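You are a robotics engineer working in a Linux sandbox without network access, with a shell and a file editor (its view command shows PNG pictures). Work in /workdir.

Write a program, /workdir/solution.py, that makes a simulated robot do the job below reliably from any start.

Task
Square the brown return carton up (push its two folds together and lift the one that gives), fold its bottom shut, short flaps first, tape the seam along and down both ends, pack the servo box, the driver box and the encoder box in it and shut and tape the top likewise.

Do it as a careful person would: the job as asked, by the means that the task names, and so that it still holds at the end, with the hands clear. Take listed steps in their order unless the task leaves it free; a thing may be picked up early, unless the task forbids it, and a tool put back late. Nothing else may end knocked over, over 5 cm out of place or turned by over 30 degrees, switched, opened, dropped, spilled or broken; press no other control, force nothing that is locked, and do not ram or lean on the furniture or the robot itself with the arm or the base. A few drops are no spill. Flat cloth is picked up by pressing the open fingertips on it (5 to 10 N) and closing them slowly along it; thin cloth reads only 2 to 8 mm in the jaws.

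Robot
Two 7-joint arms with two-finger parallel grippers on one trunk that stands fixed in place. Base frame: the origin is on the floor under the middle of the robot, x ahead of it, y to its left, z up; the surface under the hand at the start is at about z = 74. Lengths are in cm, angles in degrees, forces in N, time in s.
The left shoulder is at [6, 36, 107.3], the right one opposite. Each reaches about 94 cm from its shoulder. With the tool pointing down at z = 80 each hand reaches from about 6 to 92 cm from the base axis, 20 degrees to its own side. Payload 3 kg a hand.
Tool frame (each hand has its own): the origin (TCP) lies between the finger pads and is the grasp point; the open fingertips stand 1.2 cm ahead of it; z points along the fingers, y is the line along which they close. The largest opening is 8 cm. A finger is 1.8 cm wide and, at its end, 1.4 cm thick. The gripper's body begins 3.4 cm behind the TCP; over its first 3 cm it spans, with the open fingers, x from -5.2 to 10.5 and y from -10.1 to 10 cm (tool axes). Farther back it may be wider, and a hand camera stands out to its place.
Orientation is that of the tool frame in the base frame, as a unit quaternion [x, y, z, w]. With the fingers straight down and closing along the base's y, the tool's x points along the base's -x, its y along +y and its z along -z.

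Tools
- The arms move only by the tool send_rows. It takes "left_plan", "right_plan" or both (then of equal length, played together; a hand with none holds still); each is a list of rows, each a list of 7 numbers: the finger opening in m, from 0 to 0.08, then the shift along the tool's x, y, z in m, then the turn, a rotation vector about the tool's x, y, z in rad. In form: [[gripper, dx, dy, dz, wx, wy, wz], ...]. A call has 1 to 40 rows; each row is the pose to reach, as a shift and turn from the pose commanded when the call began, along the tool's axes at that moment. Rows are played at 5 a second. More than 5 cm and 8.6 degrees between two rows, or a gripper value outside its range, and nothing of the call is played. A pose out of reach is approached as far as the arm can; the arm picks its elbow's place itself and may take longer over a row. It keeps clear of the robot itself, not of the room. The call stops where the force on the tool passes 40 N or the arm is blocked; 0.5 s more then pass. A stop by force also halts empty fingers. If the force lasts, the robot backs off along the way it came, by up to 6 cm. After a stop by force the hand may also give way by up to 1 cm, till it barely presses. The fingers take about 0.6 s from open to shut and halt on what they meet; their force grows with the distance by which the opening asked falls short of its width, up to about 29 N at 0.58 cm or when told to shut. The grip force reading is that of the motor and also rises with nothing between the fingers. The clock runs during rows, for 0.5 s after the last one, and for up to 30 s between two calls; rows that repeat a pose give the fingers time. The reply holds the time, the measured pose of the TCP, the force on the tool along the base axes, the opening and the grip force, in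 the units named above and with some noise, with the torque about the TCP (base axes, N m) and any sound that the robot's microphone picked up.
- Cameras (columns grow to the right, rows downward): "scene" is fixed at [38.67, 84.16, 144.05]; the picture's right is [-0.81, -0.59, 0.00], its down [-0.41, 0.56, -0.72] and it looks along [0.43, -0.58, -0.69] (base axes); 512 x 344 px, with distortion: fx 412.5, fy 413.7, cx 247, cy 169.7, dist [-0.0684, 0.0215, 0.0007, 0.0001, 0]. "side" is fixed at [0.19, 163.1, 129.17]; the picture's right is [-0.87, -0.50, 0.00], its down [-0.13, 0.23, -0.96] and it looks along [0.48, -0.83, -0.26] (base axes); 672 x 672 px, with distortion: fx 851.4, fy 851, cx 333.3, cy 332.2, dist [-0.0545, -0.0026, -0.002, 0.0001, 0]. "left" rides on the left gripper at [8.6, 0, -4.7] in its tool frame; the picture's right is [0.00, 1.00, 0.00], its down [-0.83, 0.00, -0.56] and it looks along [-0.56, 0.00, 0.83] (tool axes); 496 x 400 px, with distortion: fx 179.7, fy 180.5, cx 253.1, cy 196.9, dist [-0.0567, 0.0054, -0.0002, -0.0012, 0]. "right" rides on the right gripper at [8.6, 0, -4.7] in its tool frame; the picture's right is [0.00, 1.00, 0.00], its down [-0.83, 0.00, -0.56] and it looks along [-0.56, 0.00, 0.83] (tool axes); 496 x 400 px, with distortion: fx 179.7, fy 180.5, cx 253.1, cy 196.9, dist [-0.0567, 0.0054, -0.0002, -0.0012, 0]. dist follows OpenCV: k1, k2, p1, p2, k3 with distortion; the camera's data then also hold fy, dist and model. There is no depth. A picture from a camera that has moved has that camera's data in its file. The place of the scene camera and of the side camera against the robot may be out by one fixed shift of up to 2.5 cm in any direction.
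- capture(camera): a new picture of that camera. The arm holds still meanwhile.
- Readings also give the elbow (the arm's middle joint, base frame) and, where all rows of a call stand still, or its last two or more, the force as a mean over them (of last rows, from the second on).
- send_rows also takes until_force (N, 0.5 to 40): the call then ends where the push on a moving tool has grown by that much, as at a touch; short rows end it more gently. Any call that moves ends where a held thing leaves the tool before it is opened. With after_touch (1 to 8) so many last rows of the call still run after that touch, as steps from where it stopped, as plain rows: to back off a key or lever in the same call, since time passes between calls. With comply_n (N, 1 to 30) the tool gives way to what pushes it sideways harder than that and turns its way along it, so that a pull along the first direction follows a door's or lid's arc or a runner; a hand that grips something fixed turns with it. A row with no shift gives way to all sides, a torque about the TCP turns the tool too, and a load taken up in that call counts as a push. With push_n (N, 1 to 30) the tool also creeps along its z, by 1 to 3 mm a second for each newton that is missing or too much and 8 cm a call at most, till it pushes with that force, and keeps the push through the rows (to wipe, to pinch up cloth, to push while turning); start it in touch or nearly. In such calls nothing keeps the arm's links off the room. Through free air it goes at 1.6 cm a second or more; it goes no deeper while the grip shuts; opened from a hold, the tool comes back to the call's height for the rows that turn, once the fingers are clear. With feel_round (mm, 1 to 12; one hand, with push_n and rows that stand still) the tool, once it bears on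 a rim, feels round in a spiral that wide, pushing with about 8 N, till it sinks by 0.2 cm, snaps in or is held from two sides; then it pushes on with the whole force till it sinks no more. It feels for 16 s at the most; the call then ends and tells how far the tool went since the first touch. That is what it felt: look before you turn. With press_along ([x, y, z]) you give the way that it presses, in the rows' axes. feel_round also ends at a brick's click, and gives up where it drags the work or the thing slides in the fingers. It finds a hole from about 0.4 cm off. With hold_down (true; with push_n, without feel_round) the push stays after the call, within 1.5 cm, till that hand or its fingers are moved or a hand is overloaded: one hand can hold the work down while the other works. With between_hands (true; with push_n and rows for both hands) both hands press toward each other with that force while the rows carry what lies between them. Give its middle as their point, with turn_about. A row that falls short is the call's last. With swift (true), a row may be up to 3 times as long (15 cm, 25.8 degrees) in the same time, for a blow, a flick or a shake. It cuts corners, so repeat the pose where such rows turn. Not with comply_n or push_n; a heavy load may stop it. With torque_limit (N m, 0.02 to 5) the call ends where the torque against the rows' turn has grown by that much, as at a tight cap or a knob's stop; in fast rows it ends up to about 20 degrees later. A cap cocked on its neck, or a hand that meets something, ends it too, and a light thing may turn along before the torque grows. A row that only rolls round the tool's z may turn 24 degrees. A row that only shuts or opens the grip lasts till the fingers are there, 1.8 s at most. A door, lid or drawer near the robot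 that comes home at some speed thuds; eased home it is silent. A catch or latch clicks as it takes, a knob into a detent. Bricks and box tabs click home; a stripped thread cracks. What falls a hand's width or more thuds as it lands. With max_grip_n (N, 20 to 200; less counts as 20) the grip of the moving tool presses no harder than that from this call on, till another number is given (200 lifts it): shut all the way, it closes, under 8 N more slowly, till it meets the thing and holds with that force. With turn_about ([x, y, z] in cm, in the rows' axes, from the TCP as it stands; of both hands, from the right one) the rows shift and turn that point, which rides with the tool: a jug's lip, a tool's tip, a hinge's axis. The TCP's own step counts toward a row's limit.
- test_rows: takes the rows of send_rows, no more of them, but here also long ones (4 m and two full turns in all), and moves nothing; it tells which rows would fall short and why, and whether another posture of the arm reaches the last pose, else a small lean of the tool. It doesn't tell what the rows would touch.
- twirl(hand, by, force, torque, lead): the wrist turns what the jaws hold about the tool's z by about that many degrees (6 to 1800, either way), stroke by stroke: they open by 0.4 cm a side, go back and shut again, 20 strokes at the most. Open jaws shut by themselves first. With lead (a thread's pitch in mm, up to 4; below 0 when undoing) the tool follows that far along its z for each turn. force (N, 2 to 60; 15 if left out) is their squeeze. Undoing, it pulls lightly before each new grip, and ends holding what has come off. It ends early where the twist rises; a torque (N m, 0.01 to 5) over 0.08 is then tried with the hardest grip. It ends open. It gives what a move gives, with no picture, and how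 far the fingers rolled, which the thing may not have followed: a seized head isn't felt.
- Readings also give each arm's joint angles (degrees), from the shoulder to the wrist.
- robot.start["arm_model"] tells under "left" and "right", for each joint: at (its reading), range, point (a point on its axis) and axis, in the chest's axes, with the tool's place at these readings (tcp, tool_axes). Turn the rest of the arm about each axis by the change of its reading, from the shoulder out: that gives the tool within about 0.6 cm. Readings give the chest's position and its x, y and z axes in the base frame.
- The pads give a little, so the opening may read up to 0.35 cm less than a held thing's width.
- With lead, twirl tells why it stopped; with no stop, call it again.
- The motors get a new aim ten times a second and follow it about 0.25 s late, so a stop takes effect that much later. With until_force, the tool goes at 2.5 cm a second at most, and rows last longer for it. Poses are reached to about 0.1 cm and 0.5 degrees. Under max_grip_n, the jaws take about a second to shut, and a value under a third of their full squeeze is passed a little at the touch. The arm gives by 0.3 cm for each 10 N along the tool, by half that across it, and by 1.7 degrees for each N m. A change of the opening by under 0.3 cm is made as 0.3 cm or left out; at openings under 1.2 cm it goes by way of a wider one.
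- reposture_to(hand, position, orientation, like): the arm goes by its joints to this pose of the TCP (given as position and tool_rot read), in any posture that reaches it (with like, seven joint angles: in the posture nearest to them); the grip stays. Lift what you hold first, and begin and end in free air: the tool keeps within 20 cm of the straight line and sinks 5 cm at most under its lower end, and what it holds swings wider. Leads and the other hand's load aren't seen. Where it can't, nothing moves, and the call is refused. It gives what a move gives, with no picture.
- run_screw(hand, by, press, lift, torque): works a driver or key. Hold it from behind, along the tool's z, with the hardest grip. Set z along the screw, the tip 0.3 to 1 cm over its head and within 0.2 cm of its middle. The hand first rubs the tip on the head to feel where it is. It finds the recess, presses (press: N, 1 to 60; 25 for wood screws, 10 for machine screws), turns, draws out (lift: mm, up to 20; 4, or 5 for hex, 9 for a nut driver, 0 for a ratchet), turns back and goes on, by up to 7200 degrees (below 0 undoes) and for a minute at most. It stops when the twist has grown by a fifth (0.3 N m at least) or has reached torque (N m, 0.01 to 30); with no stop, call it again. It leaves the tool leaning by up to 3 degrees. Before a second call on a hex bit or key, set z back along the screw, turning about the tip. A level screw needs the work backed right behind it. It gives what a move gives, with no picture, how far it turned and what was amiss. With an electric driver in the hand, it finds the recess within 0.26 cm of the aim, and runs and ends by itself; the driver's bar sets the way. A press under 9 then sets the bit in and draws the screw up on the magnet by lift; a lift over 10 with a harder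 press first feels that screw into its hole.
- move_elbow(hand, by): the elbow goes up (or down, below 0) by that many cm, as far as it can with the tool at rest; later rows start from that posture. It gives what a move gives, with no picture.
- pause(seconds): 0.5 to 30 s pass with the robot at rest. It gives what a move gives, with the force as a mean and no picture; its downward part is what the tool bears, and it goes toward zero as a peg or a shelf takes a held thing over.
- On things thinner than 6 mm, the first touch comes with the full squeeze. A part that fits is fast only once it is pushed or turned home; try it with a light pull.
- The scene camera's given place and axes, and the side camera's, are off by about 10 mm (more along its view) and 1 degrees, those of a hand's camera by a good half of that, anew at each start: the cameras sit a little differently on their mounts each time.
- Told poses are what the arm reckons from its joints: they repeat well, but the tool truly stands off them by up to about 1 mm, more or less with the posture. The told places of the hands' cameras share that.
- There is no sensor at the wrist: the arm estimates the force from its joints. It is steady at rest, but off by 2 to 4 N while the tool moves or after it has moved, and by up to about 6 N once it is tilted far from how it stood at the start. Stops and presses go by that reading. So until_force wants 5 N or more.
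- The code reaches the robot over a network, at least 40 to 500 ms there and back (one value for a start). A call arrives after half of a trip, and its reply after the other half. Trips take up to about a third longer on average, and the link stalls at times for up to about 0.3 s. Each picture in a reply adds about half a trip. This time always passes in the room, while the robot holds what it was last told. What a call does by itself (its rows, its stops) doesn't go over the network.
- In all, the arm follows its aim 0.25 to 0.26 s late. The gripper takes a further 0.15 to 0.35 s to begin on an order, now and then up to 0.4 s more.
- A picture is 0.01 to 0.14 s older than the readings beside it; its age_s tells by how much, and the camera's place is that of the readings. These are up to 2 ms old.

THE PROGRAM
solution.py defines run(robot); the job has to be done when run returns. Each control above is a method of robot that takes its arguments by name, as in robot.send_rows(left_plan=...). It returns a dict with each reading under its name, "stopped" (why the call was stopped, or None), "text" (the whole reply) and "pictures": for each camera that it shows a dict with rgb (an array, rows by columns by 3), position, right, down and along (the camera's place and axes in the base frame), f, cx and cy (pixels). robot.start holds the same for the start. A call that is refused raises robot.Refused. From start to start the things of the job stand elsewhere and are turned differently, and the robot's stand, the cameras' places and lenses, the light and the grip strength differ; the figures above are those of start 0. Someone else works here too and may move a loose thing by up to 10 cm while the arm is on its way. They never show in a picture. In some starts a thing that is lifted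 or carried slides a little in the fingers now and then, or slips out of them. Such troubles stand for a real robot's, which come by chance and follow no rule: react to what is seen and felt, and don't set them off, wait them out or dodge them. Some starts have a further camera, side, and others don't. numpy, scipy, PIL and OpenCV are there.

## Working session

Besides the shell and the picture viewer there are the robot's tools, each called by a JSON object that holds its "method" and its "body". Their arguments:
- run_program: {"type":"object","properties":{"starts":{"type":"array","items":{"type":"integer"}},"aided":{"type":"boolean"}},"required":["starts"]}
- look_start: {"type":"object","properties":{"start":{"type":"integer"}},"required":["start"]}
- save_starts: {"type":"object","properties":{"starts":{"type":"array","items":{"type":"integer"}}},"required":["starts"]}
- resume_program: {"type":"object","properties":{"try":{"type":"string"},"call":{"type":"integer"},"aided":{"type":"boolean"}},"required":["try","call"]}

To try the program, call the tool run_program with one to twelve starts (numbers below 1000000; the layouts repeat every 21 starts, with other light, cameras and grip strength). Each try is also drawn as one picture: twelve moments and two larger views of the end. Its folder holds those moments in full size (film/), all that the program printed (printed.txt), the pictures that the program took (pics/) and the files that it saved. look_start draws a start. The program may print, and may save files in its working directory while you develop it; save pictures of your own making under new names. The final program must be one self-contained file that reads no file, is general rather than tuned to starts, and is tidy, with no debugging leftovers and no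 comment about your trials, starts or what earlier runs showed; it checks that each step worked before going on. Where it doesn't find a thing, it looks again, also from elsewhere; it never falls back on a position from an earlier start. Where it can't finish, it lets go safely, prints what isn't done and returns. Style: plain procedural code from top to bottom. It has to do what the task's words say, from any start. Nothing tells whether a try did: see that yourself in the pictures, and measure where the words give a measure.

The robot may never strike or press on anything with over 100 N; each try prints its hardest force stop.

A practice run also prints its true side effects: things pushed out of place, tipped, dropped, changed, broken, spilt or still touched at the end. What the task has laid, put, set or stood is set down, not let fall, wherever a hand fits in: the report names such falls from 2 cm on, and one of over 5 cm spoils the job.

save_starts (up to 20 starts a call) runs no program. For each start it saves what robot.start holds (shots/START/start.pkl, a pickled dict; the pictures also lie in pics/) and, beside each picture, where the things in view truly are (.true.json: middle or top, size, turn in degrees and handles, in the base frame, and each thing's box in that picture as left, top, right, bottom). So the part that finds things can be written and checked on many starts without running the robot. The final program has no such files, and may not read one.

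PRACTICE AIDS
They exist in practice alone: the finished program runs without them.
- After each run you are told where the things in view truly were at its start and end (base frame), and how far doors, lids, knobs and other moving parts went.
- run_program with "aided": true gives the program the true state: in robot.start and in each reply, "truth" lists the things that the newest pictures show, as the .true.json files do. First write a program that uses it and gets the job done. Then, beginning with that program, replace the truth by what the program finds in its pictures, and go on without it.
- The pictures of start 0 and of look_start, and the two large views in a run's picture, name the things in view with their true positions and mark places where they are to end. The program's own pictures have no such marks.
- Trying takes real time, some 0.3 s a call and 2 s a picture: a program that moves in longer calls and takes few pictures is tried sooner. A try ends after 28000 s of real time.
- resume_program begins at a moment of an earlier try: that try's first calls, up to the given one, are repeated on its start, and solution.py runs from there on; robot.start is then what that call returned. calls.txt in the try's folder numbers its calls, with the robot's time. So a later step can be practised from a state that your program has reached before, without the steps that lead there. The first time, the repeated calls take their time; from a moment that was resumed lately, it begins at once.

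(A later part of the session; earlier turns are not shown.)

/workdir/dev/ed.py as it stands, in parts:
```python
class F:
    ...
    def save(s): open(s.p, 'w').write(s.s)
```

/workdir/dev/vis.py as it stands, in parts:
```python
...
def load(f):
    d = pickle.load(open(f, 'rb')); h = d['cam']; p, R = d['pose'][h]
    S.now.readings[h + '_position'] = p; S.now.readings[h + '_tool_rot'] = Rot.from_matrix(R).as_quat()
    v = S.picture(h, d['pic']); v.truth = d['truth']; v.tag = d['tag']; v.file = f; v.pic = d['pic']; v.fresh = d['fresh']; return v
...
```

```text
truly, at the start (base frame, cm): brown return carton middle [65.0, 32.2, 74.2], turned -67.0 degrees; servo box middle [68.6, 51.1, 76.1], turned -60.0 degrees; brown return carton inside top [61.3, 30.6, 81.3], turned -67.0 degrees; driver box middle [80.0, 57.3, 75.5], turned -145.0 degrees; encoder box middle [81.4, -21.1, 75.7], turned -47.0 degrees; brown return carton right bottom flap middle [64.6, 13.5, 74.4], turned to -0.0 degrees (shut 90.0, open 0.0); brown return carton back bottom flap middle [63.0, 16.1, 75.1], turned to 0.0 degrees (shut 90.0, open 0.0); brown return carton left bottom flap middle [56.7, 31.9, 74.8], turned to 0.0 degrees (shut 90.0, open 0.0); red tape gun middle [78.8, -2.1, 76.9], turned 8.0 degrees; brown return carton front bottom flap middle [57.5, 29.0, 74.2], turned to 0.0 degrees (shut 90.0, open 0.0); brown return carton right wall middle [71.7, 16.5, 74.4], turned to 2.0 degrees (shut 90.0, open 0.0); brown return carton back wall middle [70.5, 19.3, 75.1], turned to 178.0 degrees (shut 90.0, open 0.0); brown return carton left wall middle [63.8, 34.9, 74.8], turned to 2.0 degrees (shut 90.0, open 0.0); brown return carton right top flap middle [78.8, 19.6, 74.4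], turned to -0.0 degrees (shut 90.0, open 0.0); brown return carton back top flap middle [78.0, 22.5, 75.1], turned to 0.0 degrees (shut 90.0, open 0.0)
truly, at the end (base frame, cm): brown return carton middle [70.6, 19.7, 78.7], turned -92.0 degrees; servo box middle [64.0, 26.7, 76.8], turned 179.0 degrees; brown return carton inside top [63.4, 19.9, 74.8], turned -92.0 degrees; driver box middle [63.6, 13.9, 76.2], turned 178.0 degrees; encoder box middle [63.9, 19.4, 76.1], turned -2.0 degrees; brown return carton left top flap middle [63.6, 26.5, 82.9], turned to 90.0 degrees (shut 90.0, open 0.0); brown return carton left wall middle [63.7, 30.1, 78.7], turned to 90.1 degrees (shut 90.0, open 0.0); brown return carton back top flap middle [59.8, 20.1, 83.3], turned to 90.2 degrees (shut 90.0, open 0.0); brown return carton front top flap middle [67.0, 19.8, 83.3], turned to 90.3 degrees (shut 90.0, open 0.0); brown return carton left bottom flap middle [63.6, 26.5, 74.5], turned to 89.7 degrees (shut 90.0, open 0.0); brown return carton back wall middle [56.2, 20.2, 78.7], turned to 89.9 degrees (shut 90.0, open 0.0); brown return carton right top flap middle [63.2, 13.3, 82.9], turned to 90.0 degrees (shut 90.0, open 0.0); brown return carton back bottom flap middle [59.8, 20.1, 74.2], turned to 90.0 degrees (shut 90.0, open 0.0); brown return carton front bottom flap middle [67.0, 19.8, 74.2], turned to 90.0 degrees (shut 90.0, open 0.0); red tape gun middle [78.9, -1.9, 76.9], turned 8.0 degrees; brown return carton right wall middle [63.1, 9.7, 78.7], turned to 90.1 degrees (shut 90.0, open 0.0)
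truly, parts that move: brown return carton right bottom flap turns from 90 (shut) to 0 (open) degrees: -0 at the start, -0 to 153.3 on the way, 89.7 at the end; brown return carton back bottom flap turns from 90 (shut) to 0 (open) degrees: 0 at the start, 0 to 90.5 on the way, 90 at the end; brown return carton left bottom flap turns from 90 (shut) to 0 (open) degrees: 0 at the start, 0 to 162.3 on the way, 89.7 at the end; brown return carton front bottom flap turns from 90 (shut) to 0 (open) degrees: 0 at the start, 0 to 90.5 on the way, 90 at the end; brown return carton right wall turns from 90 (shut) to 0 (open) degrees: 2 at the start, 2 to 131 on the way, 90.1 at the end; brown return carton back wall turns from 90 (shut) to 0 (open) degrees: 178 at the start, 49 to 178 on the way, 89.9 at the end; brown return carton left wall turns from 90 (shut) to 0 (open) degrees: 2 at the start, 2 to 131 on the way, 90.1 at the end; brown return carton right top flap turns from 90 (shut) to 0 (open) degrees: -0 at the start, -138.7 to 126 on the way, 90 at the end
The carton is packed and taped.

start 1019: the program ran to its end; ended at 1176 s after 458 calls; force stops 0; side effects: none; picture: runs/107_start1019/film.png
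truly, at the start (base frame, cm): brown return carton middle [72.3, 36.0, 74.2], turned -90.0 degrees; servo box middle [75.7, 68.7, 76.1], turned -180.0 degrees; brown return carton inside top [68.3, 36.0, 81.3], turned -90.0 degrees; driver box middle [67.7, 57.2, 75.5], turned -73.0 degrees; encoder box middle [64.7, -14.8, 75.7], turned -165.0 degrees; brown return carton right bottom flap middle [64.5, 19.0, 74.4], turned to -0.0 degrees (shut 90.0, open 0.0); red tape gun middle [75.2, 2.4, 76.9], turned 2.0 degrees; brown return carton back bottom flap middle [64.2, 22.0, 75.1], turned to 0.0 degrees (shut 90.0, open 0.0); brown return carton left bottom flap middle [64.5, 39.0, 74.8], turned to 0.0 degrees (shut 90.0, open 0.0); brown return carton front bottom flap middle [64.2, 36.0, 74.2], turned to 0.0 degrees (shut 90.0, open 0.0); brown return carton back wall middle [72.3, 22.0, 75.1], turned to 178.0 degrees (shut 90.0, open 0.0); brown return carton left wall middle [72.3, 39.0, 74.8], turned to 2.0 degrees (shut 90.0, open 0.0); brown return carton back top flap middle [80.4, 22.0, 75.1], turned to 0.0 degrees (shut 90.0, open 0.0)
truly, at the end (base frame, cm): brown return carton middle [70.5, 24.0, 78.7], turned -93.0 degrees; servo box middle [64.2, 30.9, 76.8], turned -3.0 degrees; brown return carton inside top [63.3, 24.4, 74.8], turned -93.0 degrees; driver box middle [63.4, 18.3, 76.2], turned 176.0 degrees; encoder box middle [63.8, 23.7, 76.0], turned -3.0 degrees; brown return carton left top flap middle [63.7, 30.9, 82.9], turned to 89.9 degrees (shut 90.0, open 0.0); brown return carton left wall middle [63.9, 34.5, 78.7], turned to 89.4 degrees (shut 90.0, open 0.0); brown return carton back top flap middle [59.7, 24.4, 83.3], turned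 to 90.2 degrees (shut 90.0, open 0.0); brown return carton front top flap middle [66.9, 24.2, 83.3], turned to 90.2 degrees (shut 90.0, open 0.0); brown return carton back wall middle [56.1, 24.6, 78.7], turned to 90.6 degrees (shut 90.0, open 0.0); brown return carton left bottom flap middle [63.7, 30.9, 74.5], turned to 89.7 degrees (shut 90.0, open 0.0); brown return carton right top flap middle [62.9, 17.7, 82.9], turned to 89.9 degrees (shut 90.0, open 0.0); brown return carton back bottom flap middle [59.7, 24.4, 74.2], turned to 90.0 degrees (shut 90.0, open 0.0); brown return carton front bottom flap middle [66.9, 24.2, 74.2], turned to 90.0 degrees (shut 90.0, open 0.0); brown return carton right wall middle [62.7, 14.1, 78.7], turned to 89.4 degrees (shut 90.0, open 0.0); brown return carton right bottom flap middle [62.9, 17.7, 74.5], turned to 89.7 degrees (shut 90.0, open 0.0)
truly, parts that move: brown return carton right bottom flap turns from 90 (shut) to 0 (open) degrees: -0 at the start, -0 to 152.8 on the way, 89.7 at the end; brown return carton back bottom flap turns from 90 (shut) to 0 (open) degrees: 0 at the start, 0 to 90.5 on the way, 90 at the end; brown return carton left bottom flap turns from 90 (shut) to 0 (open) degrees: 0 at the start, 0 to 160.4 on the way, 89.7 at the end; brown return carton front bottom flap turns from 90 (shut) to 0 (open) degrees: 0 at the start, 0 to 90.5 on the way, 90 at the end; brown return carton back wall turns from 90 (shut) to 0 (open) degrees: 178 at the start, 48.6 to 178 on the way, 90.6 at the end; brown return carton left wall turns from 90 (shut) to 0 (open) degrees: 2 at the start, 2 to 131.4 on the way, 89.4 at the end; brown return carton back top flap turns from 90 (shut) to 0 (open) degrees: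 0 at the start, -102.9 to 90.2 on the way, 90.2 at the end; brown return carton left top flap turns from 90 (shut) to 0 (open) degrees: 0 at the start, -137.4 to 122.8 on the way, 89.9 at the end
The carton is packed and taped.

start 1020: the program ran to its end; ended at 1212 s after 443 calls; force stops 0; side effects: none; picture: runs/107_start1020/film.png
truly, at the start (base frame, cm): brown return carton middle [70.3, 35.0, 74.2], turned -80.0 degrees; servo box middle [67.3, 52.8, 76.1], turned -96.0 degrees; brown return carton inside top [66.4, 34.3, 81.3], turned -80.0 degrees; driver box middle [88.2, 55.9, 75.5], turned 1.0 degrees; encoder box middle [63.0, -19.5, 75.7], turned -36.0 degrees; brown return carton right bottom flap middle [65.5, 16.9, 74.4], turned to -0.0 degrees (shut 90.0, open 0.0); brown return carton back bottom flap middle [64.6, 19.8, 75.1], turned to 0.0 degrees (shut 90.0, open 0.0); red tape gun middle [76.9, 0.1, 76.9], turned 12.0 degrees; brown return carton right wall middle [73.1, 18.2, 74.4], turned to 2.0 degrees (shut 90.0, open 0.0); brown return carton back wall middle [72.6, 21.2, 75.1], turned to 178.0 degrees (shut 90.0, open 0.0); brown return carton left bottom flap middle [62.1, 36.7, 74.8], turned to 0.0 degrees (shut 90.0, open 0.0); brown return carton front bottom flap middle [62.2, 33.6, 74.2], turned to 0.0 degrees (shut 90.0, open 0.0); brown return carton right top flap middle [80.8, 19.5, 74.4], turned to -0.0 degrees (shut 90.0, open 0.0); brown return carton back top flap middle [80.6, 22.6, 75.1], turned to 0.0 degrees (shut 90.0, open 0.0); brown return carton left wall middle [69.8, 38.0, 74.8], turned to 2.0 degrees (shut 90.0, open 0.0)
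truly, at the end (base frame, cm): brown return carton middle [70.5, 21.9, 78.7], turned -91.0 degrees; servo box middle [64.0, 28.0, 76.8], turned 178.0 degrees; brown return carton inside top [63.3, 22.1, 74.8], turned -91.0 degrees; driver box middle [63.5, 15.9, 76.2], turned -2.0 degrees; encoder box middle [63.8, 21.1, 76.2], turned 179.0 degrees; brown return carton left top flap middle [63.5, 28.7, 82.9], turned to 90.0 degrees (shut 90.0, open 0.0); brown return carton left wall middle [63.6, 32.2, 78.7], turned to 89.7 degrees (shut 90.0, open 0.0); brown return carton back top flap middle [59.7, 22.1, 83.3], turned to 90.3 degrees (shut 90.0, open 0.0); brown return carton front top flap middle [67.0, 22.0, 83.3], turned to 90.3 degrees (shut 90.0, open 0.0); brown return carton back wall middle [56.2, 22.2, 78.7], turned to 90.3 degrees (shut 90.0, open 0.0); brown return carton left bottom flap middle [63.5, 28.7, 74.5], turned to 89.7 degrees (shut 90.0, open 0.0); brown return carton right top flap middle [63.2, 15.4, 82.9], turned to 90.0 degrees (shut 90.0, open 0.0); brown return carton back bottom flap middle [59.7, 22.1, 74.2], turned to 90.0 degrees (shut 90.0, open 0.0); brown return carton front bottom flap middle [67.0, 22.0, 74.2], turned to 90.0 degrees (shut 90.0, open 0.0); brown return carton right wall middle [63.1, 11.9, 78.7], turned to 89.7 degrees (shut 90.0, open 0.0); brown return carton right bottom flap middle [63.2, 15.4, 74.5], turned to 89.7 degrees (shut 90.0, open 0.0)
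truly, parts that move: brown return carton right bottom flap turns from 90 (shut) to 0 (open) degrees: -0 at the start, -0 to 160.6 on the way, 89.7 at the end; brown return carton back bottom flap turns from 90 (shut) to 0 (open) degrees: 0 at the start, 0 to 90.7 on the way, 90 at the end; brown return carton right wall turns from 90 (shut) to 0 (open) degrees: 2 at the start, 2 to 131.6 on the way, 89.7 at the end; brown return carton back wall turns from 90 (shut) to 0 (open) degrees: 178 at the start, 48.4 to 178 on the way, 90.3 at the end; brown return carton left bottom flap turns from 90 (shut) to 0 (open) degrees: 0 at the start, 0 to 152.7 on the way, 89.7 at the end; brown return carton front bottom flap turns from 90 (shut) to 0 (open) degrees: 0 at the start, 0 to 90.7 on the way, 90 at the end; brown return carton right top flap turns from 90 (shut) to 0 (open) degrees: -0 at the start, -139.7 to 128 on the way, 90 at the end; brown return carton back top flap turns from 90 (shut) to 0 (open) degrees: 0 at the start, -107.7 to 90.4 on the way, 90.3 at the end
The carton is packed and taped.

start 1021: the program ran to its end; ended at 1167 s after 436 calls; force stops 0; side effects: none; picture: runs/107_start1021/film.png
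truly, at the start (base frame, cm): brown return carton middle [72.4, 36.8, 74.2], turned -90.0 degrees; servo box middle [77.0, 56.5, 76.1], turned 119.0 degrees; brown return carton inside top [68.4, 36.7, 81.3], turned -90.0 degrees; driver box middle [72.5, 72.7, 75.5], turned 87.0 degrees; encoder box middle [76.8, -21.0, 75.7], turned -41.0 degrees; red tape gun middle [78.9, 4.1, 76.9], turned 2.0 degrees; brown return carton right bottom flap middle [64.7, 19.7, 74.4], turned to -0.0 degrees (shut 90.0, open 0.0); brown return carton right wall middle [72.5, 19.7, 74.4], turned to 2.0 degrees (shut 90.0, open 0.0); brown return carton back bottom flap middle [64.3, 22.7, 75.1], turned to 0.0 degrees (shut 90.0, open 0.0); brown return carton back wall middle [72.4, 22.8, 75.1], turned to 178.0 degrees (shut 90.0, open 0.0); brown return carton right top flap middle [80.2, 19.8, 74.4], turned to -0.0 degrees (shut 90.0, open 0.0); brown return carton back top flap middle [80.6, 22.8, 75.1], turned to 0.0 degrees (shut 90.0, open 0.0); brown return carton left bottom flap middle [64.6, 39.7, 74.8], turned to 0.0 degrees (shut 90.0, open 0.0); brown return carton front bottom flap middle [64.2, 36.7, 74.2], turned to 0.0 degrees (shut 90.0, open 0.0)
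truly, at the end (base frame, cm): brown return carton middle [75.4, 25.9, 78.7], turned -92.0 degrees; servo box middle [68.7, 32.6, 76.8], turned -1.0 degrees; brown return carton inside top [68.2, 26.2, 74.8], turned -92.0 degrees; driver box middle [68.8, 20.1, 76.2], turned -3.0 degrees; encoder box middle [68.4, 25.5, 76.2], turned 178.0 degrees; brown return carton left top flap middle [68.5, 32.8, 82.9], turned to 90.0 degrees (shut 90.0, open 0.0); brown return carton back top flap middle [64.6, 26.3, 83.3], turned to 90.3 degrees (shut 90.0, open 0.0); brown return carton left wall middle [68.6, 36.4, 78.7], turned to 90.0 degrees (shut 90.0, open 0.0); brown return carton front top flap middle [71.8, 26.0, 83.3], turned to 90.3 degrees (shut 90.0, open 0.0); brown return carton back wall middle [61.0, 26.5, 78.7], turned to 90.0 degrees (shut 90.0, open 0.0); brown return carton left bottom flap middle [68.5, 32.8, 74.5], turned to 89.7 degrees (shut 90.0, open 0.0); brown return carton right top flap middle [67.9, 19.6, 82.9], turned to 90.0 degrees (shut 90.0, open 0.0); brown return carton back bottom flap middle [64.6, 26.3, 74.2], turned to 90.0 degrees (shut 90.0, open 0.0); brown return carton front bottom flap middle [71.8, 26.0, 74.2], turned to 90.0 degrees (shut 90.0, open 0.0); brown return carton right wall middle [67.7, 16.0, 78.7], turned to 90.0 degrees (shut 90.0, open 0.0); brown return carton right bottom flap middle [67.9, 19.6, 74.5], turned to 89.7 degrees (shut 90.0, open 0.0)
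truly, parts that move: brown return carton right bottom flap turns from 90 (shut) to 0 (open) degrees: -0 at the start, -0 to 154.2 on the way, 89.7 at the end; brown return carton right wall turns from 90 (shut) to 0 (open) degrees: 2 at the start, 2 to 130.3 on the way, 90 at the end; brown return carton back bottom flap turns from 90 (shut) to 0 (open) degrees: 0 at the start, 0 to 90.6 on the way, 90 at the end; brown return carton back wall turns from 90 (shut) to 0 (open) degrees: 178 at the start, 49.7 to 178 on the way, 90 at the end; brown return carton right top flap turns from 90 (shut) to 0 (open) degrees: -0 at the start, -139 to 125.4 on the way, 90 at the end; brown return carton back top flap turns from 90 (shut) to 0 (open) degrees: 0 at the start, -104.3 to 90.3 on the way, 90.3 at the end; brown return carton left bottom flap turns from 90 (shut) to 0 (open) degrees: 0 at the start, 0 to 158.6 on the way, 89.7 at the end; brown return carton front bottom flap turns from 90 (shut) to 0 (open) degrees: 0 at the start, 0 to 90.6 on the way, 90 at the end
The carton is packed and taped.

start 1022: the program ran to its end; ended at 1382 s after 582 calls; force stops 0; side effects: none; picture: runs/107_start1022/film.png
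truly, at the start (base frame, cm): brown return carton middle [74.4, 26.5, 74.2], turned -102.0 degrees; servo box middle [82.9, 61.6, 76.1], turned 24.0 degrees; brown return carton inside top [70.6, 27.2, 81.3], turned -102.0 degrees; driver box middle [77.2, 45.1, 75.5], turned 27.0 degrees; encoder box middle [81.8, -26.1, 75.7], turned -163.0 degrees; brown return carton right bottom flap middle [63.4, 11.4, 74.4], turned to -0.0 degrees (shut 90.0, open 0.0); brown return carton back bottom flap middle [63.6, 14.4, 75.1], turned to 0.0 degrees (shut 90.0, open 0.0); brown return carton back wall middle [71.6, 12.7, 75.1], turned to 178.0 degrees (shut 90.0, open 0.0); brown return carton left bottom flap middle [67.5, 31.0, 74.8], turned to 0.0 degrees (shut 90.0, open 0.0)
truly, at the end (base frame, cm): brown return carton middle [75.3, 17.9, 78.7], turned -92.0 degrees; servo box middle [68.8, 24.6, 76.8], turned -2.0 degrees; brown return carton inside top [68.2, 18.1, 74.8], turned -92.0 degrees; driver box middle [68.5, 12.1, 76.2], turned 177.0 degrees; encoder box middle [68.6, 17.5, 76.1], turned -2.0 degrees; brown return carton left top flap middle [68.3, 24.8, 82.9], turned to 90.0 degrees (shut 90.0, open 0.0); brown return carton left wall middle [68.5, 28.3, 78.7], turned to 90.5 degrees (shut 90.0, open 0.0); brown return carton back top flap middle [64.6, 18.3, 83.3], turned to 90.3 degrees (shut 90.0, open 0.0); brown return carton front top flap middle [71.8, 18.0, 83.3], turned to 90.3 degrees (shut 90.0, open 0.0); brown return carton back wall middle [61.0, 18.5, 78.7], turned to 89.5 degrees (shut 90.0, open 0.0); brown return carton left bottom flap middle [68.3, 24.8, 74.5], turned to 89.7 degrees (shut 90.0, open 0.0); brown return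 carton right top flap middle [68.0, 11.5, 82.9], turned to 90.0 degrees (shut 90.0, open 0.0); brown return carton back bottom flap middle [64.6, 18.3, 74.2], turned to 90.0 degrees (shut 90.0, open 0.0); brown return carton right wall middle [67.8, 8.0, 78.7], turned to 90.5 degrees (shut 90.0, open 0.0); brown return carton front bottom flap middle [71.8, 18.0, 74.2], turned to 90.0 degrees (shut 90.0, open 0.0)
truly, parts that move: brown return carton right bottom flap turns from 90 (shut) to 0 (open) degrees: -0 at the start, -0 to 155.4 on the way, 89.7 at the end; brown return carton back bottom flap turns from 90 (shut) to 0 (open) degrees: 0 at the start, 0 to 90.7 on the way, 90 at the end; brown return carton back wall turns from 90 (shut) to 0 (open) degrees: 178 at the start, 47.5 to 178 on the way, 89.5 at the end; brown return carton left bottom flap turns from 90 (shut) to 0 (open) degrees: 0 at the start, 0 to 158.8 on the way, 89.7 at the end; brown return carton front bottom flap turns from 90 (shut) to 0 (open) degrees: 0 at the start, 0 to 90.6 on the way, 90 at the end; brown return carton left wall turns from 90 (shut) to 0 (open) degrees: 2 at the start, 2 to 132.5 on the way, 90.5 at the end; brown return carton left top flap turns from 90 (shut) to 0 (open) degrees: 0 at the start, -133.7 to 122.8 on the way, 90 at the end; brown return carton back top flap turns from 90 (shut) to 0 (open) degrees: 0 at the start, -106.7 to 90.3 on the way, 90.3 at the end
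While moving the encoder box aside: stopped in row 11 (right hand): the held thing left the tool; the commanded pose is now the measured one
While packing the servo box: the jaws missed the servo box
While packing the driver box: stopped in row 5 (left hand): the held thing left the tool; the commanded pose is now the measured one
While packing the driver box: stopped in row 3 (left hand): the held thing left the tool; the commanded pose is now the measured one
The carton is packed and taped.

start 1023: the program ran to its end; ended at 1297 s after 446 calls; force stops 0; side effects: none; picture: runs/107_start1023/film.png
truly, at the start (base frame, cm): brown return carton middle [72.3, 36.0, 74.2], turned -90.0 degrees; servo box middle [62.4, 60.4, 76.1], turned -167.0 degrees; brown return carton inside top [68.3, 36.0, 81.3], turned -90.0 degrees; driver box middle [81.2, 57.5, 75.5], turned 130.0 degrees; encoder box middle [63.4, -12.8, 75.7], turned -80.0 degrees; brown return carton right bottom flap middle [64.5, 19.0, 74.4], turned to -0.0 degrees (shut 90.0, open 0.0); brown return carton back bottom flap middle [64.2, 22.0, 75.1], turned to 0.0 degrees (shut 90.0, open 0.0); brown return carton left bottom flap middle [64.5, 39.0, 74.8], turned to 0.0 degrees (shut 90.0, open 0.0); brown return carton front bottom flap middle [64.2, 36.0, 74.2], turned to 0.0 degrees (shut 90.0, open 0.0); brown return carton right wall middle [72.3, 19.0, 74.4], turned to 2.0 degrees (shut 90.0, open 0.0); brown return carton back wall middle [72.3, 22.0, 75.1], turned to 178.0 degrees (shut 90.0, open 0.0); red tape gun middle [75.2, 2.4, 76.9], turned 2.0 degrees; brown return carton left wall middle [72.3, 39.0, 74.8], turned to 2.0 degrees (shut 90.0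, open 0.0)
truly, at the end (base frame, cm): brown return carton middle [70.4, 24.2, 78.7], turned -93.0 degrees; servo box middle [64.1, 31.2, 76.8], turned -3.0 degrees; brown return carton inside top [63.3, 24.6, 74.8], turned -93.0 degrees; driver box middle [63.2, 18.8, 76.2], turned -3.0 degrees; encoder box middle [63.7, 24.3, 76.1], turned -3.0 degrees; brown return carton left top flap middle [63.6, 31.2, 82.9], turned to 90.0 degrees (shut 90.0, open 0.0); brown return carton left wall middle [63.7, 34.8, 78.7], turned to 90.1 degrees (shut 90.0, open 0.0); brown return carton back top flap middle [59.7, 24.8, 83.3], turned to 90.3 degrees (shut 90.0, open 0.0); brown return carton front top flap middle [66.9, 24.4, 83.3], turned to 90.3 degrees (shut 90.0, open 0.0); brown return carton back wall middle [56.1, 24.9, 78.7], turned to 89.9 degrees (shut 90.0, open 0.0); brown return carton left bottom flap middle [63.6, 31.2, 74.5], turned to 89.7 degrees (shut 90.0, open 0.0); brown return carton right top flap middle [63.0, 18.0, 82.9], turned to 90.0 degrees (shut 90.0, open 0.0); brown return carton back bottom flap middle [59.7, 24.8, 74.2], turned to 90.0 degrees (shut 90.0, open 0.0); brown return carton front bottom flap middle [66.9, 24.4, 74.2], turned to 90.0 degrees (shut 90.0, open 0.0); brown return carton right wall middle [62.8, 14.4, 78.7], turned to 90.1 degrees (shut 90.0, open 0.0); brown return carton right bottom flap middle [63.0, 18.0, 74.5], turned to 89.7 degrees (shut 90.0, open 0.0)
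truly, parts that move: brown return carton right bottom flap turns from 90 (shut) to 0 (open) degrees: -0 at the start, -0 to 157.5 on the way, 89.7 at the end; brown return carton back bottom flap turns from 90 (shut) to 0 (open) degrees: 0 at the start, 0 to 90.7 on the way, 90 at the end; brown return carton left bottom flap turns from 90 (shut) to 0 (open) degrees: 0 at the start, 0 to 157.1 on the way, 89.7 at the end; brown return carton front bottom flap turns from 90 (shut) to 0 (open) degrees: 0 at the start, 0 to 90.7 on the way, 90 at the end; brown return carton right wall turns from 90 (shut) to 0 (open) degrees: 2 at the start, 2 to 130.9 on the way, 90.1 at the end; brown return carton back wall turns from 90 (shut) to 0 (open) degrees: 178 at the start, 49.1 to 178 on the way, 89.9 at the end; brown return carton left wall turns from 90 (shut) to 0 (open) degrees: 2 at the start, 2 to 130.9 on the way, 90.1 at the end; brown return carton left top flap turns from 90 (shut) to 0 (open) degrees: 0 at the start, -139.3 to 122.8 on the way, 90 at the end
The carton is packed and taped.
```

```bash
cd /workdir; cat dev/raw.py; ls runs/107_start1012/pics | tail -12; ls runs/107_start1012; tail -30 runs/107_start1012/calls.txt | cut -c1-150
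```

```text
exec(open('/workdir/dev/vis.py').read())
import json
from PIL import Image
def rawload(f):
    j = json.load(open(f[:-4] + '.json')); j['rgb'] = np.array(Image.open(f).convert('RGB'))
    v = S.picture(f[:-4].split('_')[-1], j); v.file = f; v.pic = j; return v
def rawpics(run): return [f for f in sorted(glob.glob(run + '/pics/*.png')) if not os.path.basename(f).startswith('000')]
def rawcalib(run):
    S.now.mount.update(left=np.zeros(6), right=np.zeros(6))
    vs = [rawload(f) for f in rawpics(run)[:12]]
    for h in S.HANDS: S.calibrate([v for v in vs if v.hand == h])
    return vs
486_left.json
486_left.png
488_left.json
488_left.png
496_right.json
496_right.png
498_right.json
498_right.png
501_left.json
501_left.png
502_right.json
502_right.png
calls.txt
film
film.png
pics
printed.txt
solution.py
420 1221.3 s capture
421 1224.6 s send_rows
422 1227.4 s send_rows
423 1228.4 s send_rows
424 1229.5 s send_rows
425 1230.6 s send_rows
426 1231.6 s send_rows
427 1239.2 s send_rows
428 1241.1 s send_rows
429 1247.8 s send_rows
430 1248.2 s capture
431 1253.0 s send_rows
432 1253.4 s capture
433 1257.6 s send_rows
434 1259.7 s send_rows
435 1261.7 s send_rows
436 1263.1 s send_rows
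437 1264.8 s send_rows
438 1266.1 s send_rows
439 1270.8 s send_rows
440 1271.1 s capture
441 1274.1 s send_rows
442 1274.4 s capture
443 1279.2 s send_rows
444 1282.8 s send_rows
445 1283.1 s capture
446 1283.6 s capture
447 1287.2 s send_rows
448 1288.6 s send_rows
449 1290.1 s send_rows
```

```bash
cd /workdir; cat > dev/seams.py <<'EOF'
"""seams RUNPREFIX: montage of the seam-check pictures (pairs of captures straight after each other, cameras facing each other)"""
import sys,glob,json,os,numpy as np,cv2
from PIL import Image
rows=[]
for r in sorted(glob.glob('/workdir/runs/%s_*'%sys.argv[1])):
    fs=[f for f in sorted(glob.glob(r+'/pics/*.png')) if not os.path.basename(f).startswith('000')]
    J=[json.load(open(f[:-4]+'.json')) for f in fs]; prs=[]
    for i in range(12,len(fs)-1):
        a,b=J[i],J[i+1]
        if 'left' in fs[i] and 'right' in fs[i+1] and 48<np.linalg.norm(np.subtract(a['position'],b['position']))<52: prs.append((fs[i],fs[i+1],a['position'][2]))
    bot=[p for p in prs if p[2]>103]; top=[p for p in prs if p[2]<103]
    print(r[-4:],len(bot),len(top))
    ims=[]
    for p in (bot[-1:] or [None])+(top[-1:] or [None]):
        for k in (0,1):
            im=np.array(Image.open(p[k]).convert('RGB'))[60:260,133:373] if p else np.zeros((200,240,3),np.uint8)
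            im=(255*(im/max(np.percentile(im,99),1)).clip(0,1)**0.8).astype(np.uint8); ims.append(im)
    row=np.ascontiguousarray(np.hstack(ims)); cv2.putText(row,r.split('start')[-1],(2,14),0,0.5,(255,255,0),1); rows.append(row)
while len(rows)%2: rows.append(rows[0]*0)
h=len(rows)//2
Image.fromarray(np.hstack([np.vstack(rows[:h]),np.vstack(rows[h:])])).save('/workdir/view/seams_%s.png'%sys.argv[1])
EOF
python dev/seams.py 107
```

```text
1012 1 1
1013 1 1
1014 1 1
1015 1 1
1016 1 1
1017 1 1
1018 1 1
1019 1 1
1020 1 1
1021 1 1
1022 1 1
1023 1 1
```

View /workdir/view/seams_107.png

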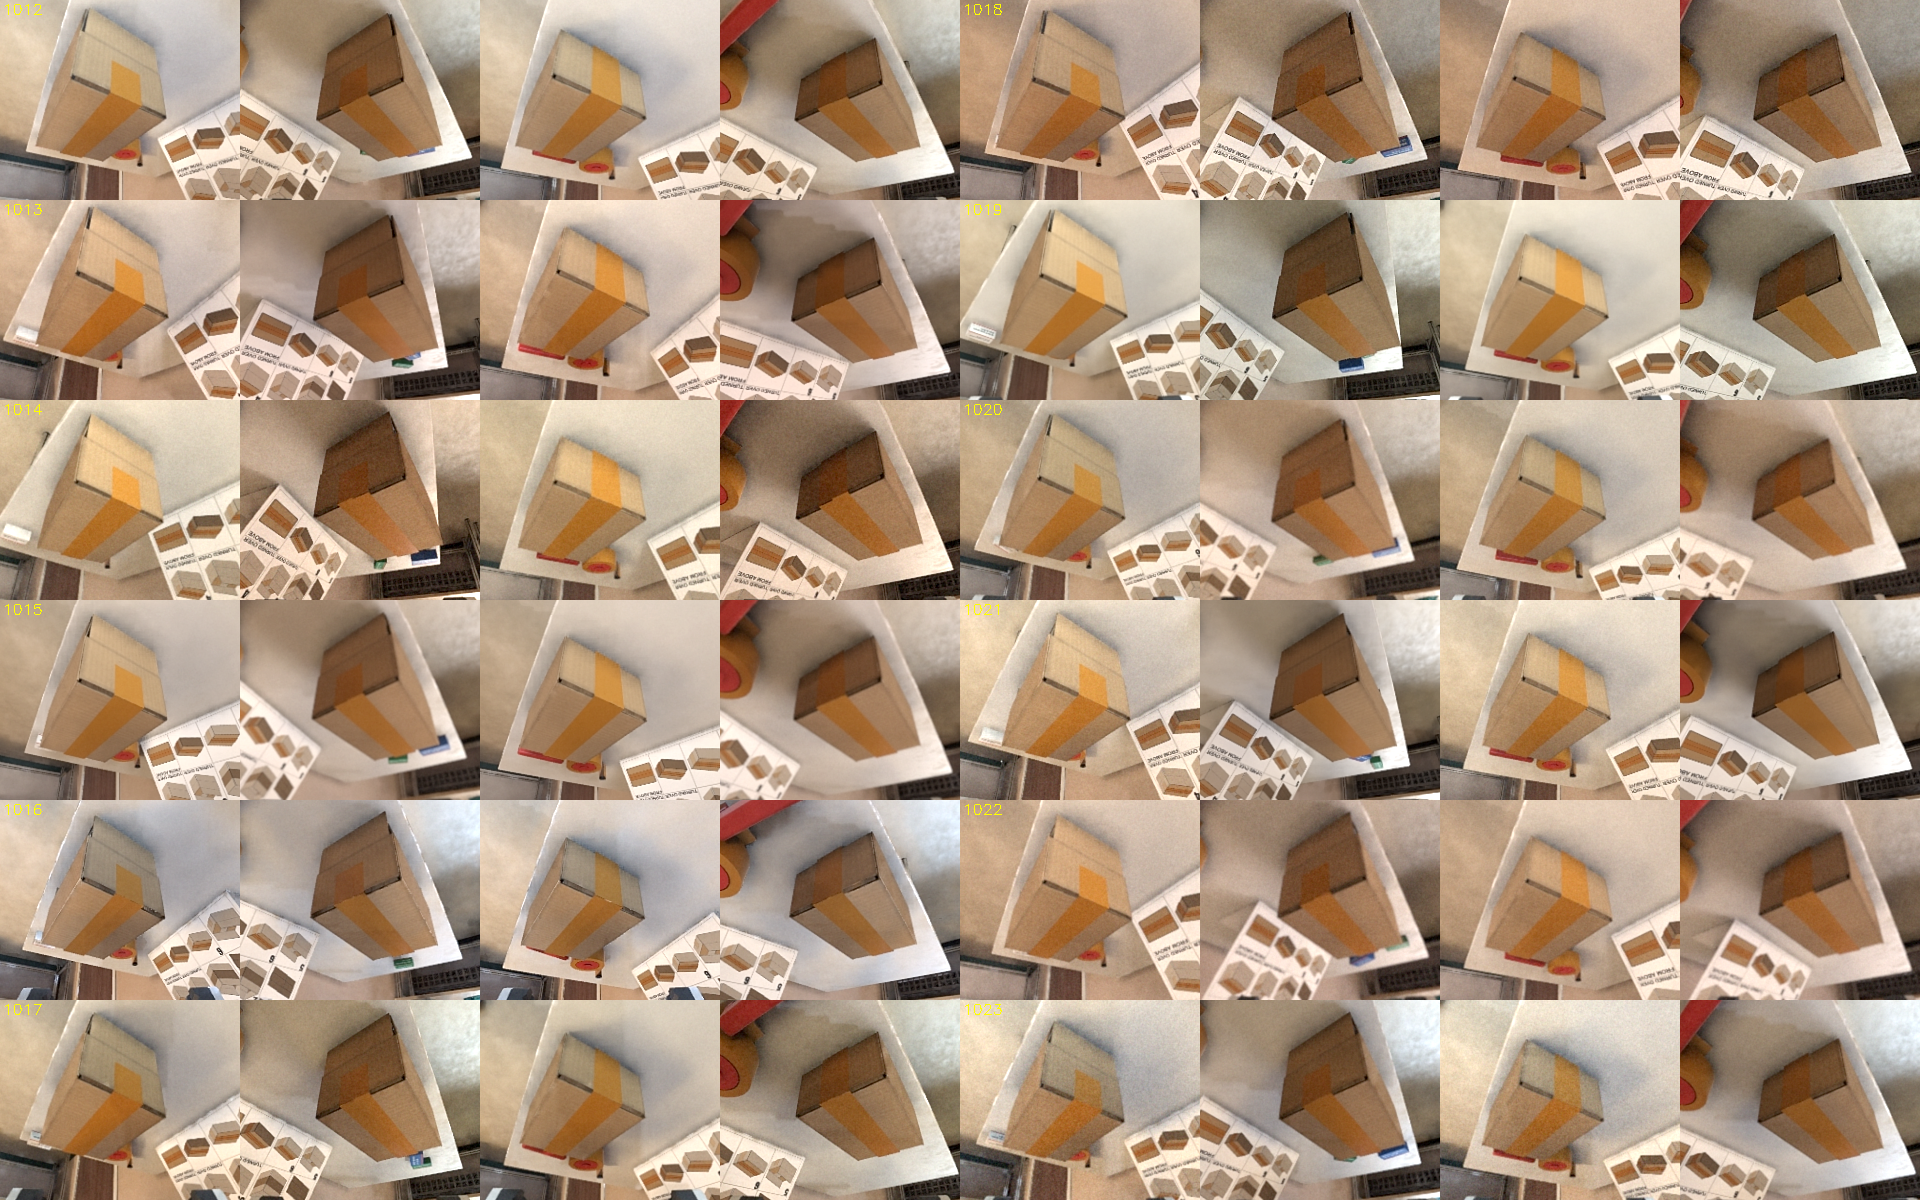

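{"method": "run_program", "body": {"starts": [1024,1025,1026,1027,1028,1029,1030,1031,1032,50321,271828,904417]}}

```text
start 1024: the program ran to its end; ended at 1277 s after 454 calls; force stops 0; side effects: none; picture: runs/108_start1024/film.png
truly, at the start (base frame, cm): brown return carton middle [75.5, 30.0, 74.2], turned -121.0 degrees; servo box middle [69.2, 50.2, 76.1], turned -92.0 degrees; brown return carton inside top [72.2, 32.1, 81.3], turned -121.0 degrees; driver box middle [85.0, 48.6, 75.5], turned -164.0 degrees; encoder box middle [64.6, -15.6, 75.7], turned -53.0 degrees; red tape gun middle [76.6, 0.0, 76.9], turned 3.0 degrees; brown return carton right top flap middle [73.3, 11.5, 74.4], turned to -0.0 degrees (shut 90.0, open 0.0); brown return carton right wall middle [66.7, 15.5, 74.4], turned to 2.0 degrees (shut 90.0, open 0.0); brown return carton back top flap middle [75.2, 13.8, 75.1], turned to 0.0 degrees (shut 90.0, open 0.0); brown return carton left bottom flap middle [70.5, 36.6, 74.8], turned to 0.0 degrees (shut 90.0, open 0.0); brown return carton front bottom flap middle [68.6, 34.3, 74.2], turned to 0.0 degrees (shut 90.0, open 0.0); brown return carton back wall middle [68.2, 18.1, 75.1], turned to 178.0 degrees (shut 90.0, open 0.0); brown return carton right bottom flap middle [60.1, 19.5, 74.4], turned to -0.0 degrees (shut 90.0, open 0.0); brown return carton back bottom flap middle [61.3, 22.3, 75.1], turned to 0.0 degrees (shut 90.0, open 0.0); brown return carton left wall middle [77.1, 32.6, 74.8], turned to 2.0 degrees (shut 90.0, open 0.0); brown return carton front top flap middle [82.5, 25.8, 74.2], turned to 0.0 degrees (shut 90.0, open 0.0)
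truly, at the end (base frame, cm): brown return carton middle [70.4, 21.9, 78.7], turned -92.0 degrees; servo box middle [63.7, 28.4, 76.8], turned 177.0 degrees; brown return carton inside top [63.2, 22.2, 74.8], turned -92.0 degrees; driver box middle [63.2, 16.1, 76.2], turned 177.0 degrees; encoder box middle [63.2, 21.3, 76.2], turned -3.0 degrees; brown return carton left top flap middle [63.5, 28.7, 82.9], turned to 90.0 degrees (shut 90.0, open 0.0); brown return carton left wall middle [63.6, 32.3, 78.7], turned to 89.4 degrees (shut 90.0, open 0.0); brown return carton back top flap middle [59.6, 22.2, 83.3], turned to 90.3 degrees (shut 90.0, open 0.0); brown return carton front top flap middle [66.8, 22.0, 83.3], turned to 90.3 degrees (shut 90.0, open 0.0); brown return carton back wall middle [56.0, 22.3, 78.7], turned to 90.6 degrees (shut 90.0, open 0.0); brown return carton left bottom flap middle [63.5, 28.7, 74.5], turned to 89.7 degrees (shut 90.0, open 0.0); brown return carton right top flap middle [62.9, 15.5, 82.9], turned to 90.0 degrees (shut 90.0, open 0.0); brown return carton back bottom flap middle [59.6, 22.2, 74.2], turned to 90.0 degrees (shut 90.0, open 0.0); brown return carton front bottom flap middle [66.8, 22.0, 74.2], turned to 90.0 degrees (shut 90.0, open 0.0); brown return carton right wall middle [62.8, 11.9, 78.7], turned to 89.4 degrees (shut 90.0, open 0.0); red tape gun middle [76.5, 0.0, 76.9], turned 3.0 degrees
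truly, parts that move: brown return carton right top flap turns from 90 (shut) to 0 (open) degrees: -0 at the start, -136.9 to 125.4 on the way, 90 at the end; brown return carton right wall turns from 90 (shut) to 0 (open) degrees: 2 at the start, 2 to 131.3 on the way, 89.4 at the end; brown return carton back top flap turns from 90 (shut) to 0 (open) degrees: 0 at the start, -105.9 to 90.4 on the way, 90.3 at the end; brown return carton left bottom flap turns from 90 (shut) to 0 (open) degrees: 0 at the start, 0 to 161.2 on the way, 89.7 at the end; brown return carton front bottom flap turns from 90 (shut) to 0 (open) degrees: 0 at the start, 0 to 90.8 on the way, 90 at the end; brown return carton back wall turns from 90 (shut) to 0 (open) degrees: 178 at the start, 48.7 to 178 on the way, 90.6 at the end; brown return carton right bottom flap turns from 90 (shut) to 0 (open) degrees: -0 at the start, -0 to 154.2 on the way, 89.7 at the end; brown return carton back bottom flap turns from 90 (shut) to 0 (open) degrees: 0 at the start, 0 to 90.6 on the way, 90 at the end
The carton is packed and taped.

start 1025: the program ran to its end; ended at 1130 s after 422 calls; force stops 0; side effects: none; picture: runs/108_start1025/film.png
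truly, at the start (base frame, cm): brown return carton middle [70.8, 38.4, 74.2], turned -112.0 degrees; servo box middle [61.6, 70.7, 76.1], turned 102.0 degrees; brown return carton inside top [67.1, 39.9, 81.3], turned -112.0 degrees; driver box middle [83.4, 67.5, 75.5], turned 32.0 degrees; encoder box middle [63.0, -22.4, 75.7], turned -22.0 degrees; brown return carton right bottom flap middle [57.3, 25.5, 74.4], turned to -0.0 degrees (shut 90.0, open 0.0); brown return carton right wall middle [64.5, 22.6, 74.4], turned to 2.0 degrees (shut 90.0, open 0.0); brown return carton back bottom flap middle [58.1, 28.4, 75.1], turned to 0.0 degrees (shut 90.0, open 0.0); brown return carton back wall middle [65.6, 25.4, 75.1], turned to 178.0 degrees (shut 90.0, open 0.0); red tape gun middle [74.4, 5.4, 76.9], turned 3.0 degrees; brown return carton right top flap middle [71.7, 19.7, 74.4], turned to -0.0 degrees (shut 90.0, open 0.0); brown return carton front bottom flap middle [63.3, 41.4, 74.2], turned to 0.0 degrees (shut 90.0, open 0.0); brown return carton left bottom flap middle [64.7, 44.1, 74.8], turned to 0.0 degrees (shut 90.0, open 0.0); brown return carton back top flap middle [73.2, 22.4, 75.1], turned to 0.0 degrees (shut 90.0, open 0.0); brown return carton left wall middle [71.9, 41.2, 74.8], turned to 2.0 degrees (shut 90.0, open 0.0)
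truly, at the end (base frame, cm): brown return carton middle [70.3, 27.1, 78.7], turned -93.0 degrees; servo box middle [63.8, 34.1, 76.8], turned -3.0 degrees; brown return carton inside top [63.2, 27.4, 74.8], turned -93.0 degrees; driver box middle [63.3, 21.3, 76.2], turned -3.0 degrees; encoder box middle [63.6, 26.5, 76.2], turned 177.0 degrees; brown return carton left top flap middle [63.4, 34.1, 82.9], turned to 90.0 degrees (shut 90.0, open 0.0); brown return carton left wall middle [63.6, 37.6, 78.7], turned to 90.4 degrees (shut 90.0, open 0.0); brown return carton back top flap middle [59.6, 27.7, 83.3], turned to 90.2 degrees (shut 90.0, open 0.0); brown return carton front top flap middle [66.8, 27.2, 83.3], turned to 90.3 degrees (shut 90.0, open 0.0); brown return carton back wall middle [56.0, 27.9, 78.7], turned to 89.6 degrees (shut 90.0, open 0.0); brown return carton left bottom flap middle [63.4, 34.1, 74.5], turned to 89.7 degrees (shut 90.0, open 0.0); brown return carton right top flap middle [62.9, 20.8, 82.9], turned to 90.0 degrees (shut 90.0, open 0.0); brown return carton back bottom flap middle [59.6, 27.7, 74.2], turned to 90.0 degrees (shut 90.0, open 0.0); brown return carton right wall middle [62.7, 17.3, 78.7], turned to 90.4 degrees (shut 90.0, open 0.0); brown return carton right bottom flap middle [62.9, 20.8, 74.5], turned to 89.7 degrees (shut 90.0, open 0.0)
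truly, parts that move: brown return carton right bottom flap turns from 90 (shut) to 0 (open) degrees: -0 at the start, -0 to 154.8 on the way, 89.7 at the end; brown return carton right wall turns from 90 (shut) to 0 (open) degrees: 2 at the start, 2 to 130.6 on the way, 90.4 at the end; brown return carton back bottom flap turns from 90 (shut) to 0 (open) degrees: 0 at the start, 0 to 90.7 on the way, 90 at the end; brown return carton back wall turns from 90 (shut) to 0 (open) degrees: 178 at the start, 49.4 to 178 on the way, 89.6 at the end; brown return carton right top flap turns from 90 (shut) to 0 (open) degrees: -0 at the start, -135.5 to 127.9 on the way, 90 at the end; brown return carton front bottom flap turns from 90 (shut) to 0 (open) degrees: 0 at the start, 0 to 90.7 on the way, 90 at the end; brown return carton left bottom flap turns from 90 (shut) to 0 (open) degrees: 0 at the start, 0 to 164.1 on the way, 89.7 at the end; brown return carton back top flap turns from 90 (shut) to 0 (open) degrees: 0 at the start, -107.7 to 90.2 on the way, 90.2 at the end
The carton is packed and taped.

start 1026: the program ran to its end; ended at 1275 s after 467 calls; force stops 0; side effects: none; picture: runs/108_start1026/film.png
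truly, at the start (base frame, cm): servo box middle [71.1, 73.2, 76.1], turned -125.0 degrees; brown return carton inside top [68.3, 36.0, 81.3], turned -90.0 degrees; driver box middle [70.1, 57.4, 75.5], turned 20.0 degrees; encoder box middle [64.6, -15.7, 75.7], turned -48.0 degrees; brown return carton right bottom flap middle [64.5, 19.0, 74.4], turned to -0.0 degrees (shut 90.0, open 0.0); brown return carton back bottom flap middle [64.2, 22.0, 75.1], turned to 0.0 degrees (shut 90.0, open 0.0); brown return carton right wall middle [72.3, 19.0, 74.4], turned to 2.0 degrees (shut 90.0, open 0.0); brown return carton back wall middle [72.3, 22.0, 75.1], turned to 178.0 degrees (shut 90.0, open 0.0); red tape gun middle [75.2, 2.4, 76.9], turned 2.0 degrees; brown return carton back top flap middle [80.4, 22.0, 75.1], turned to 0.0 degrees (shut 90.0, open 0.0); brown return carton front bottom flap middle [64.2, 36.0, 74.2], turned to 0.0 degrees (shut 90.0, open 0.0); brown return carton left bottom flap middle [64.5, 39.0, 74.8], turned to 0.0 degrees (shut 90.0, open 0.0); brown return carton left wall middle [72.3, 39.0, 74.8], turned to 2.0 degrees (shut 90.0, open 0.0)
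truly, at the end (base frame, cm): brown return carton middle [70.5, 23.8, 78.7], turned -94.0 degrees; servo box middle [64.2, 30.8, 76.8], turned 176.0 degrees; brown return carton inside top [63.3, 24.2, 74.8], turned -94.0 degrees; driver box middle [63.5, 18.2, 76.2], turned 175.0 degrees; encoder box middle [63.9, 23.5, 76.2], turned -4.0 degrees; brown return carton left top flap middle [63.7, 30.8, 82.9], turned to 90.0 degrees (shut 90.0, open 0.0); brown return carton left wall middle [64.0, 34.4, 78.7], turned to 90.0 degrees (shut 90.0, open 0.0); brown return carton back top flap middle [59.7, 24.5, 83.3], turned to 90.3 degrees (shut 90.0, open 0.0); brown return carton front top flap middle [66.9, 24.0, 83.3], turned to 90.3 degrees (shut 90.0, open 0.0); brown return carton back wall middle [56.2, 24.7, 78.7], turned to 90.0 degrees (shut 90.0, open 0.0); brown return carton left bottom flap middle [63.7, 30.8, 74.5], turned to 89.7 degrees (shut 90.0, open 0.0); brown return carton right top flap middle [62.9, 17.6, 82.9], turned to 90.0 degrees (shut 90.0, open 0.0); brown return carton back bottom flap middle [59.7, 24.5, 74.2], turned to 90.0 degrees (shut 90.0, open 0.0); brown return carton front bottom flap middle [66.9, 24.0, 74.2], turned to 90.0 degrees (shut 90.0, open 0.0); brown return carton right wall middle [62.7, 14.1, 78.7], turned to 90.0 degrees (shut 90.0, open 0.0); brown return carton right bottom flap middle [62.9, 17.6, 74.5], turned to 89.7 degrees (shut 90.0, open 0.0)
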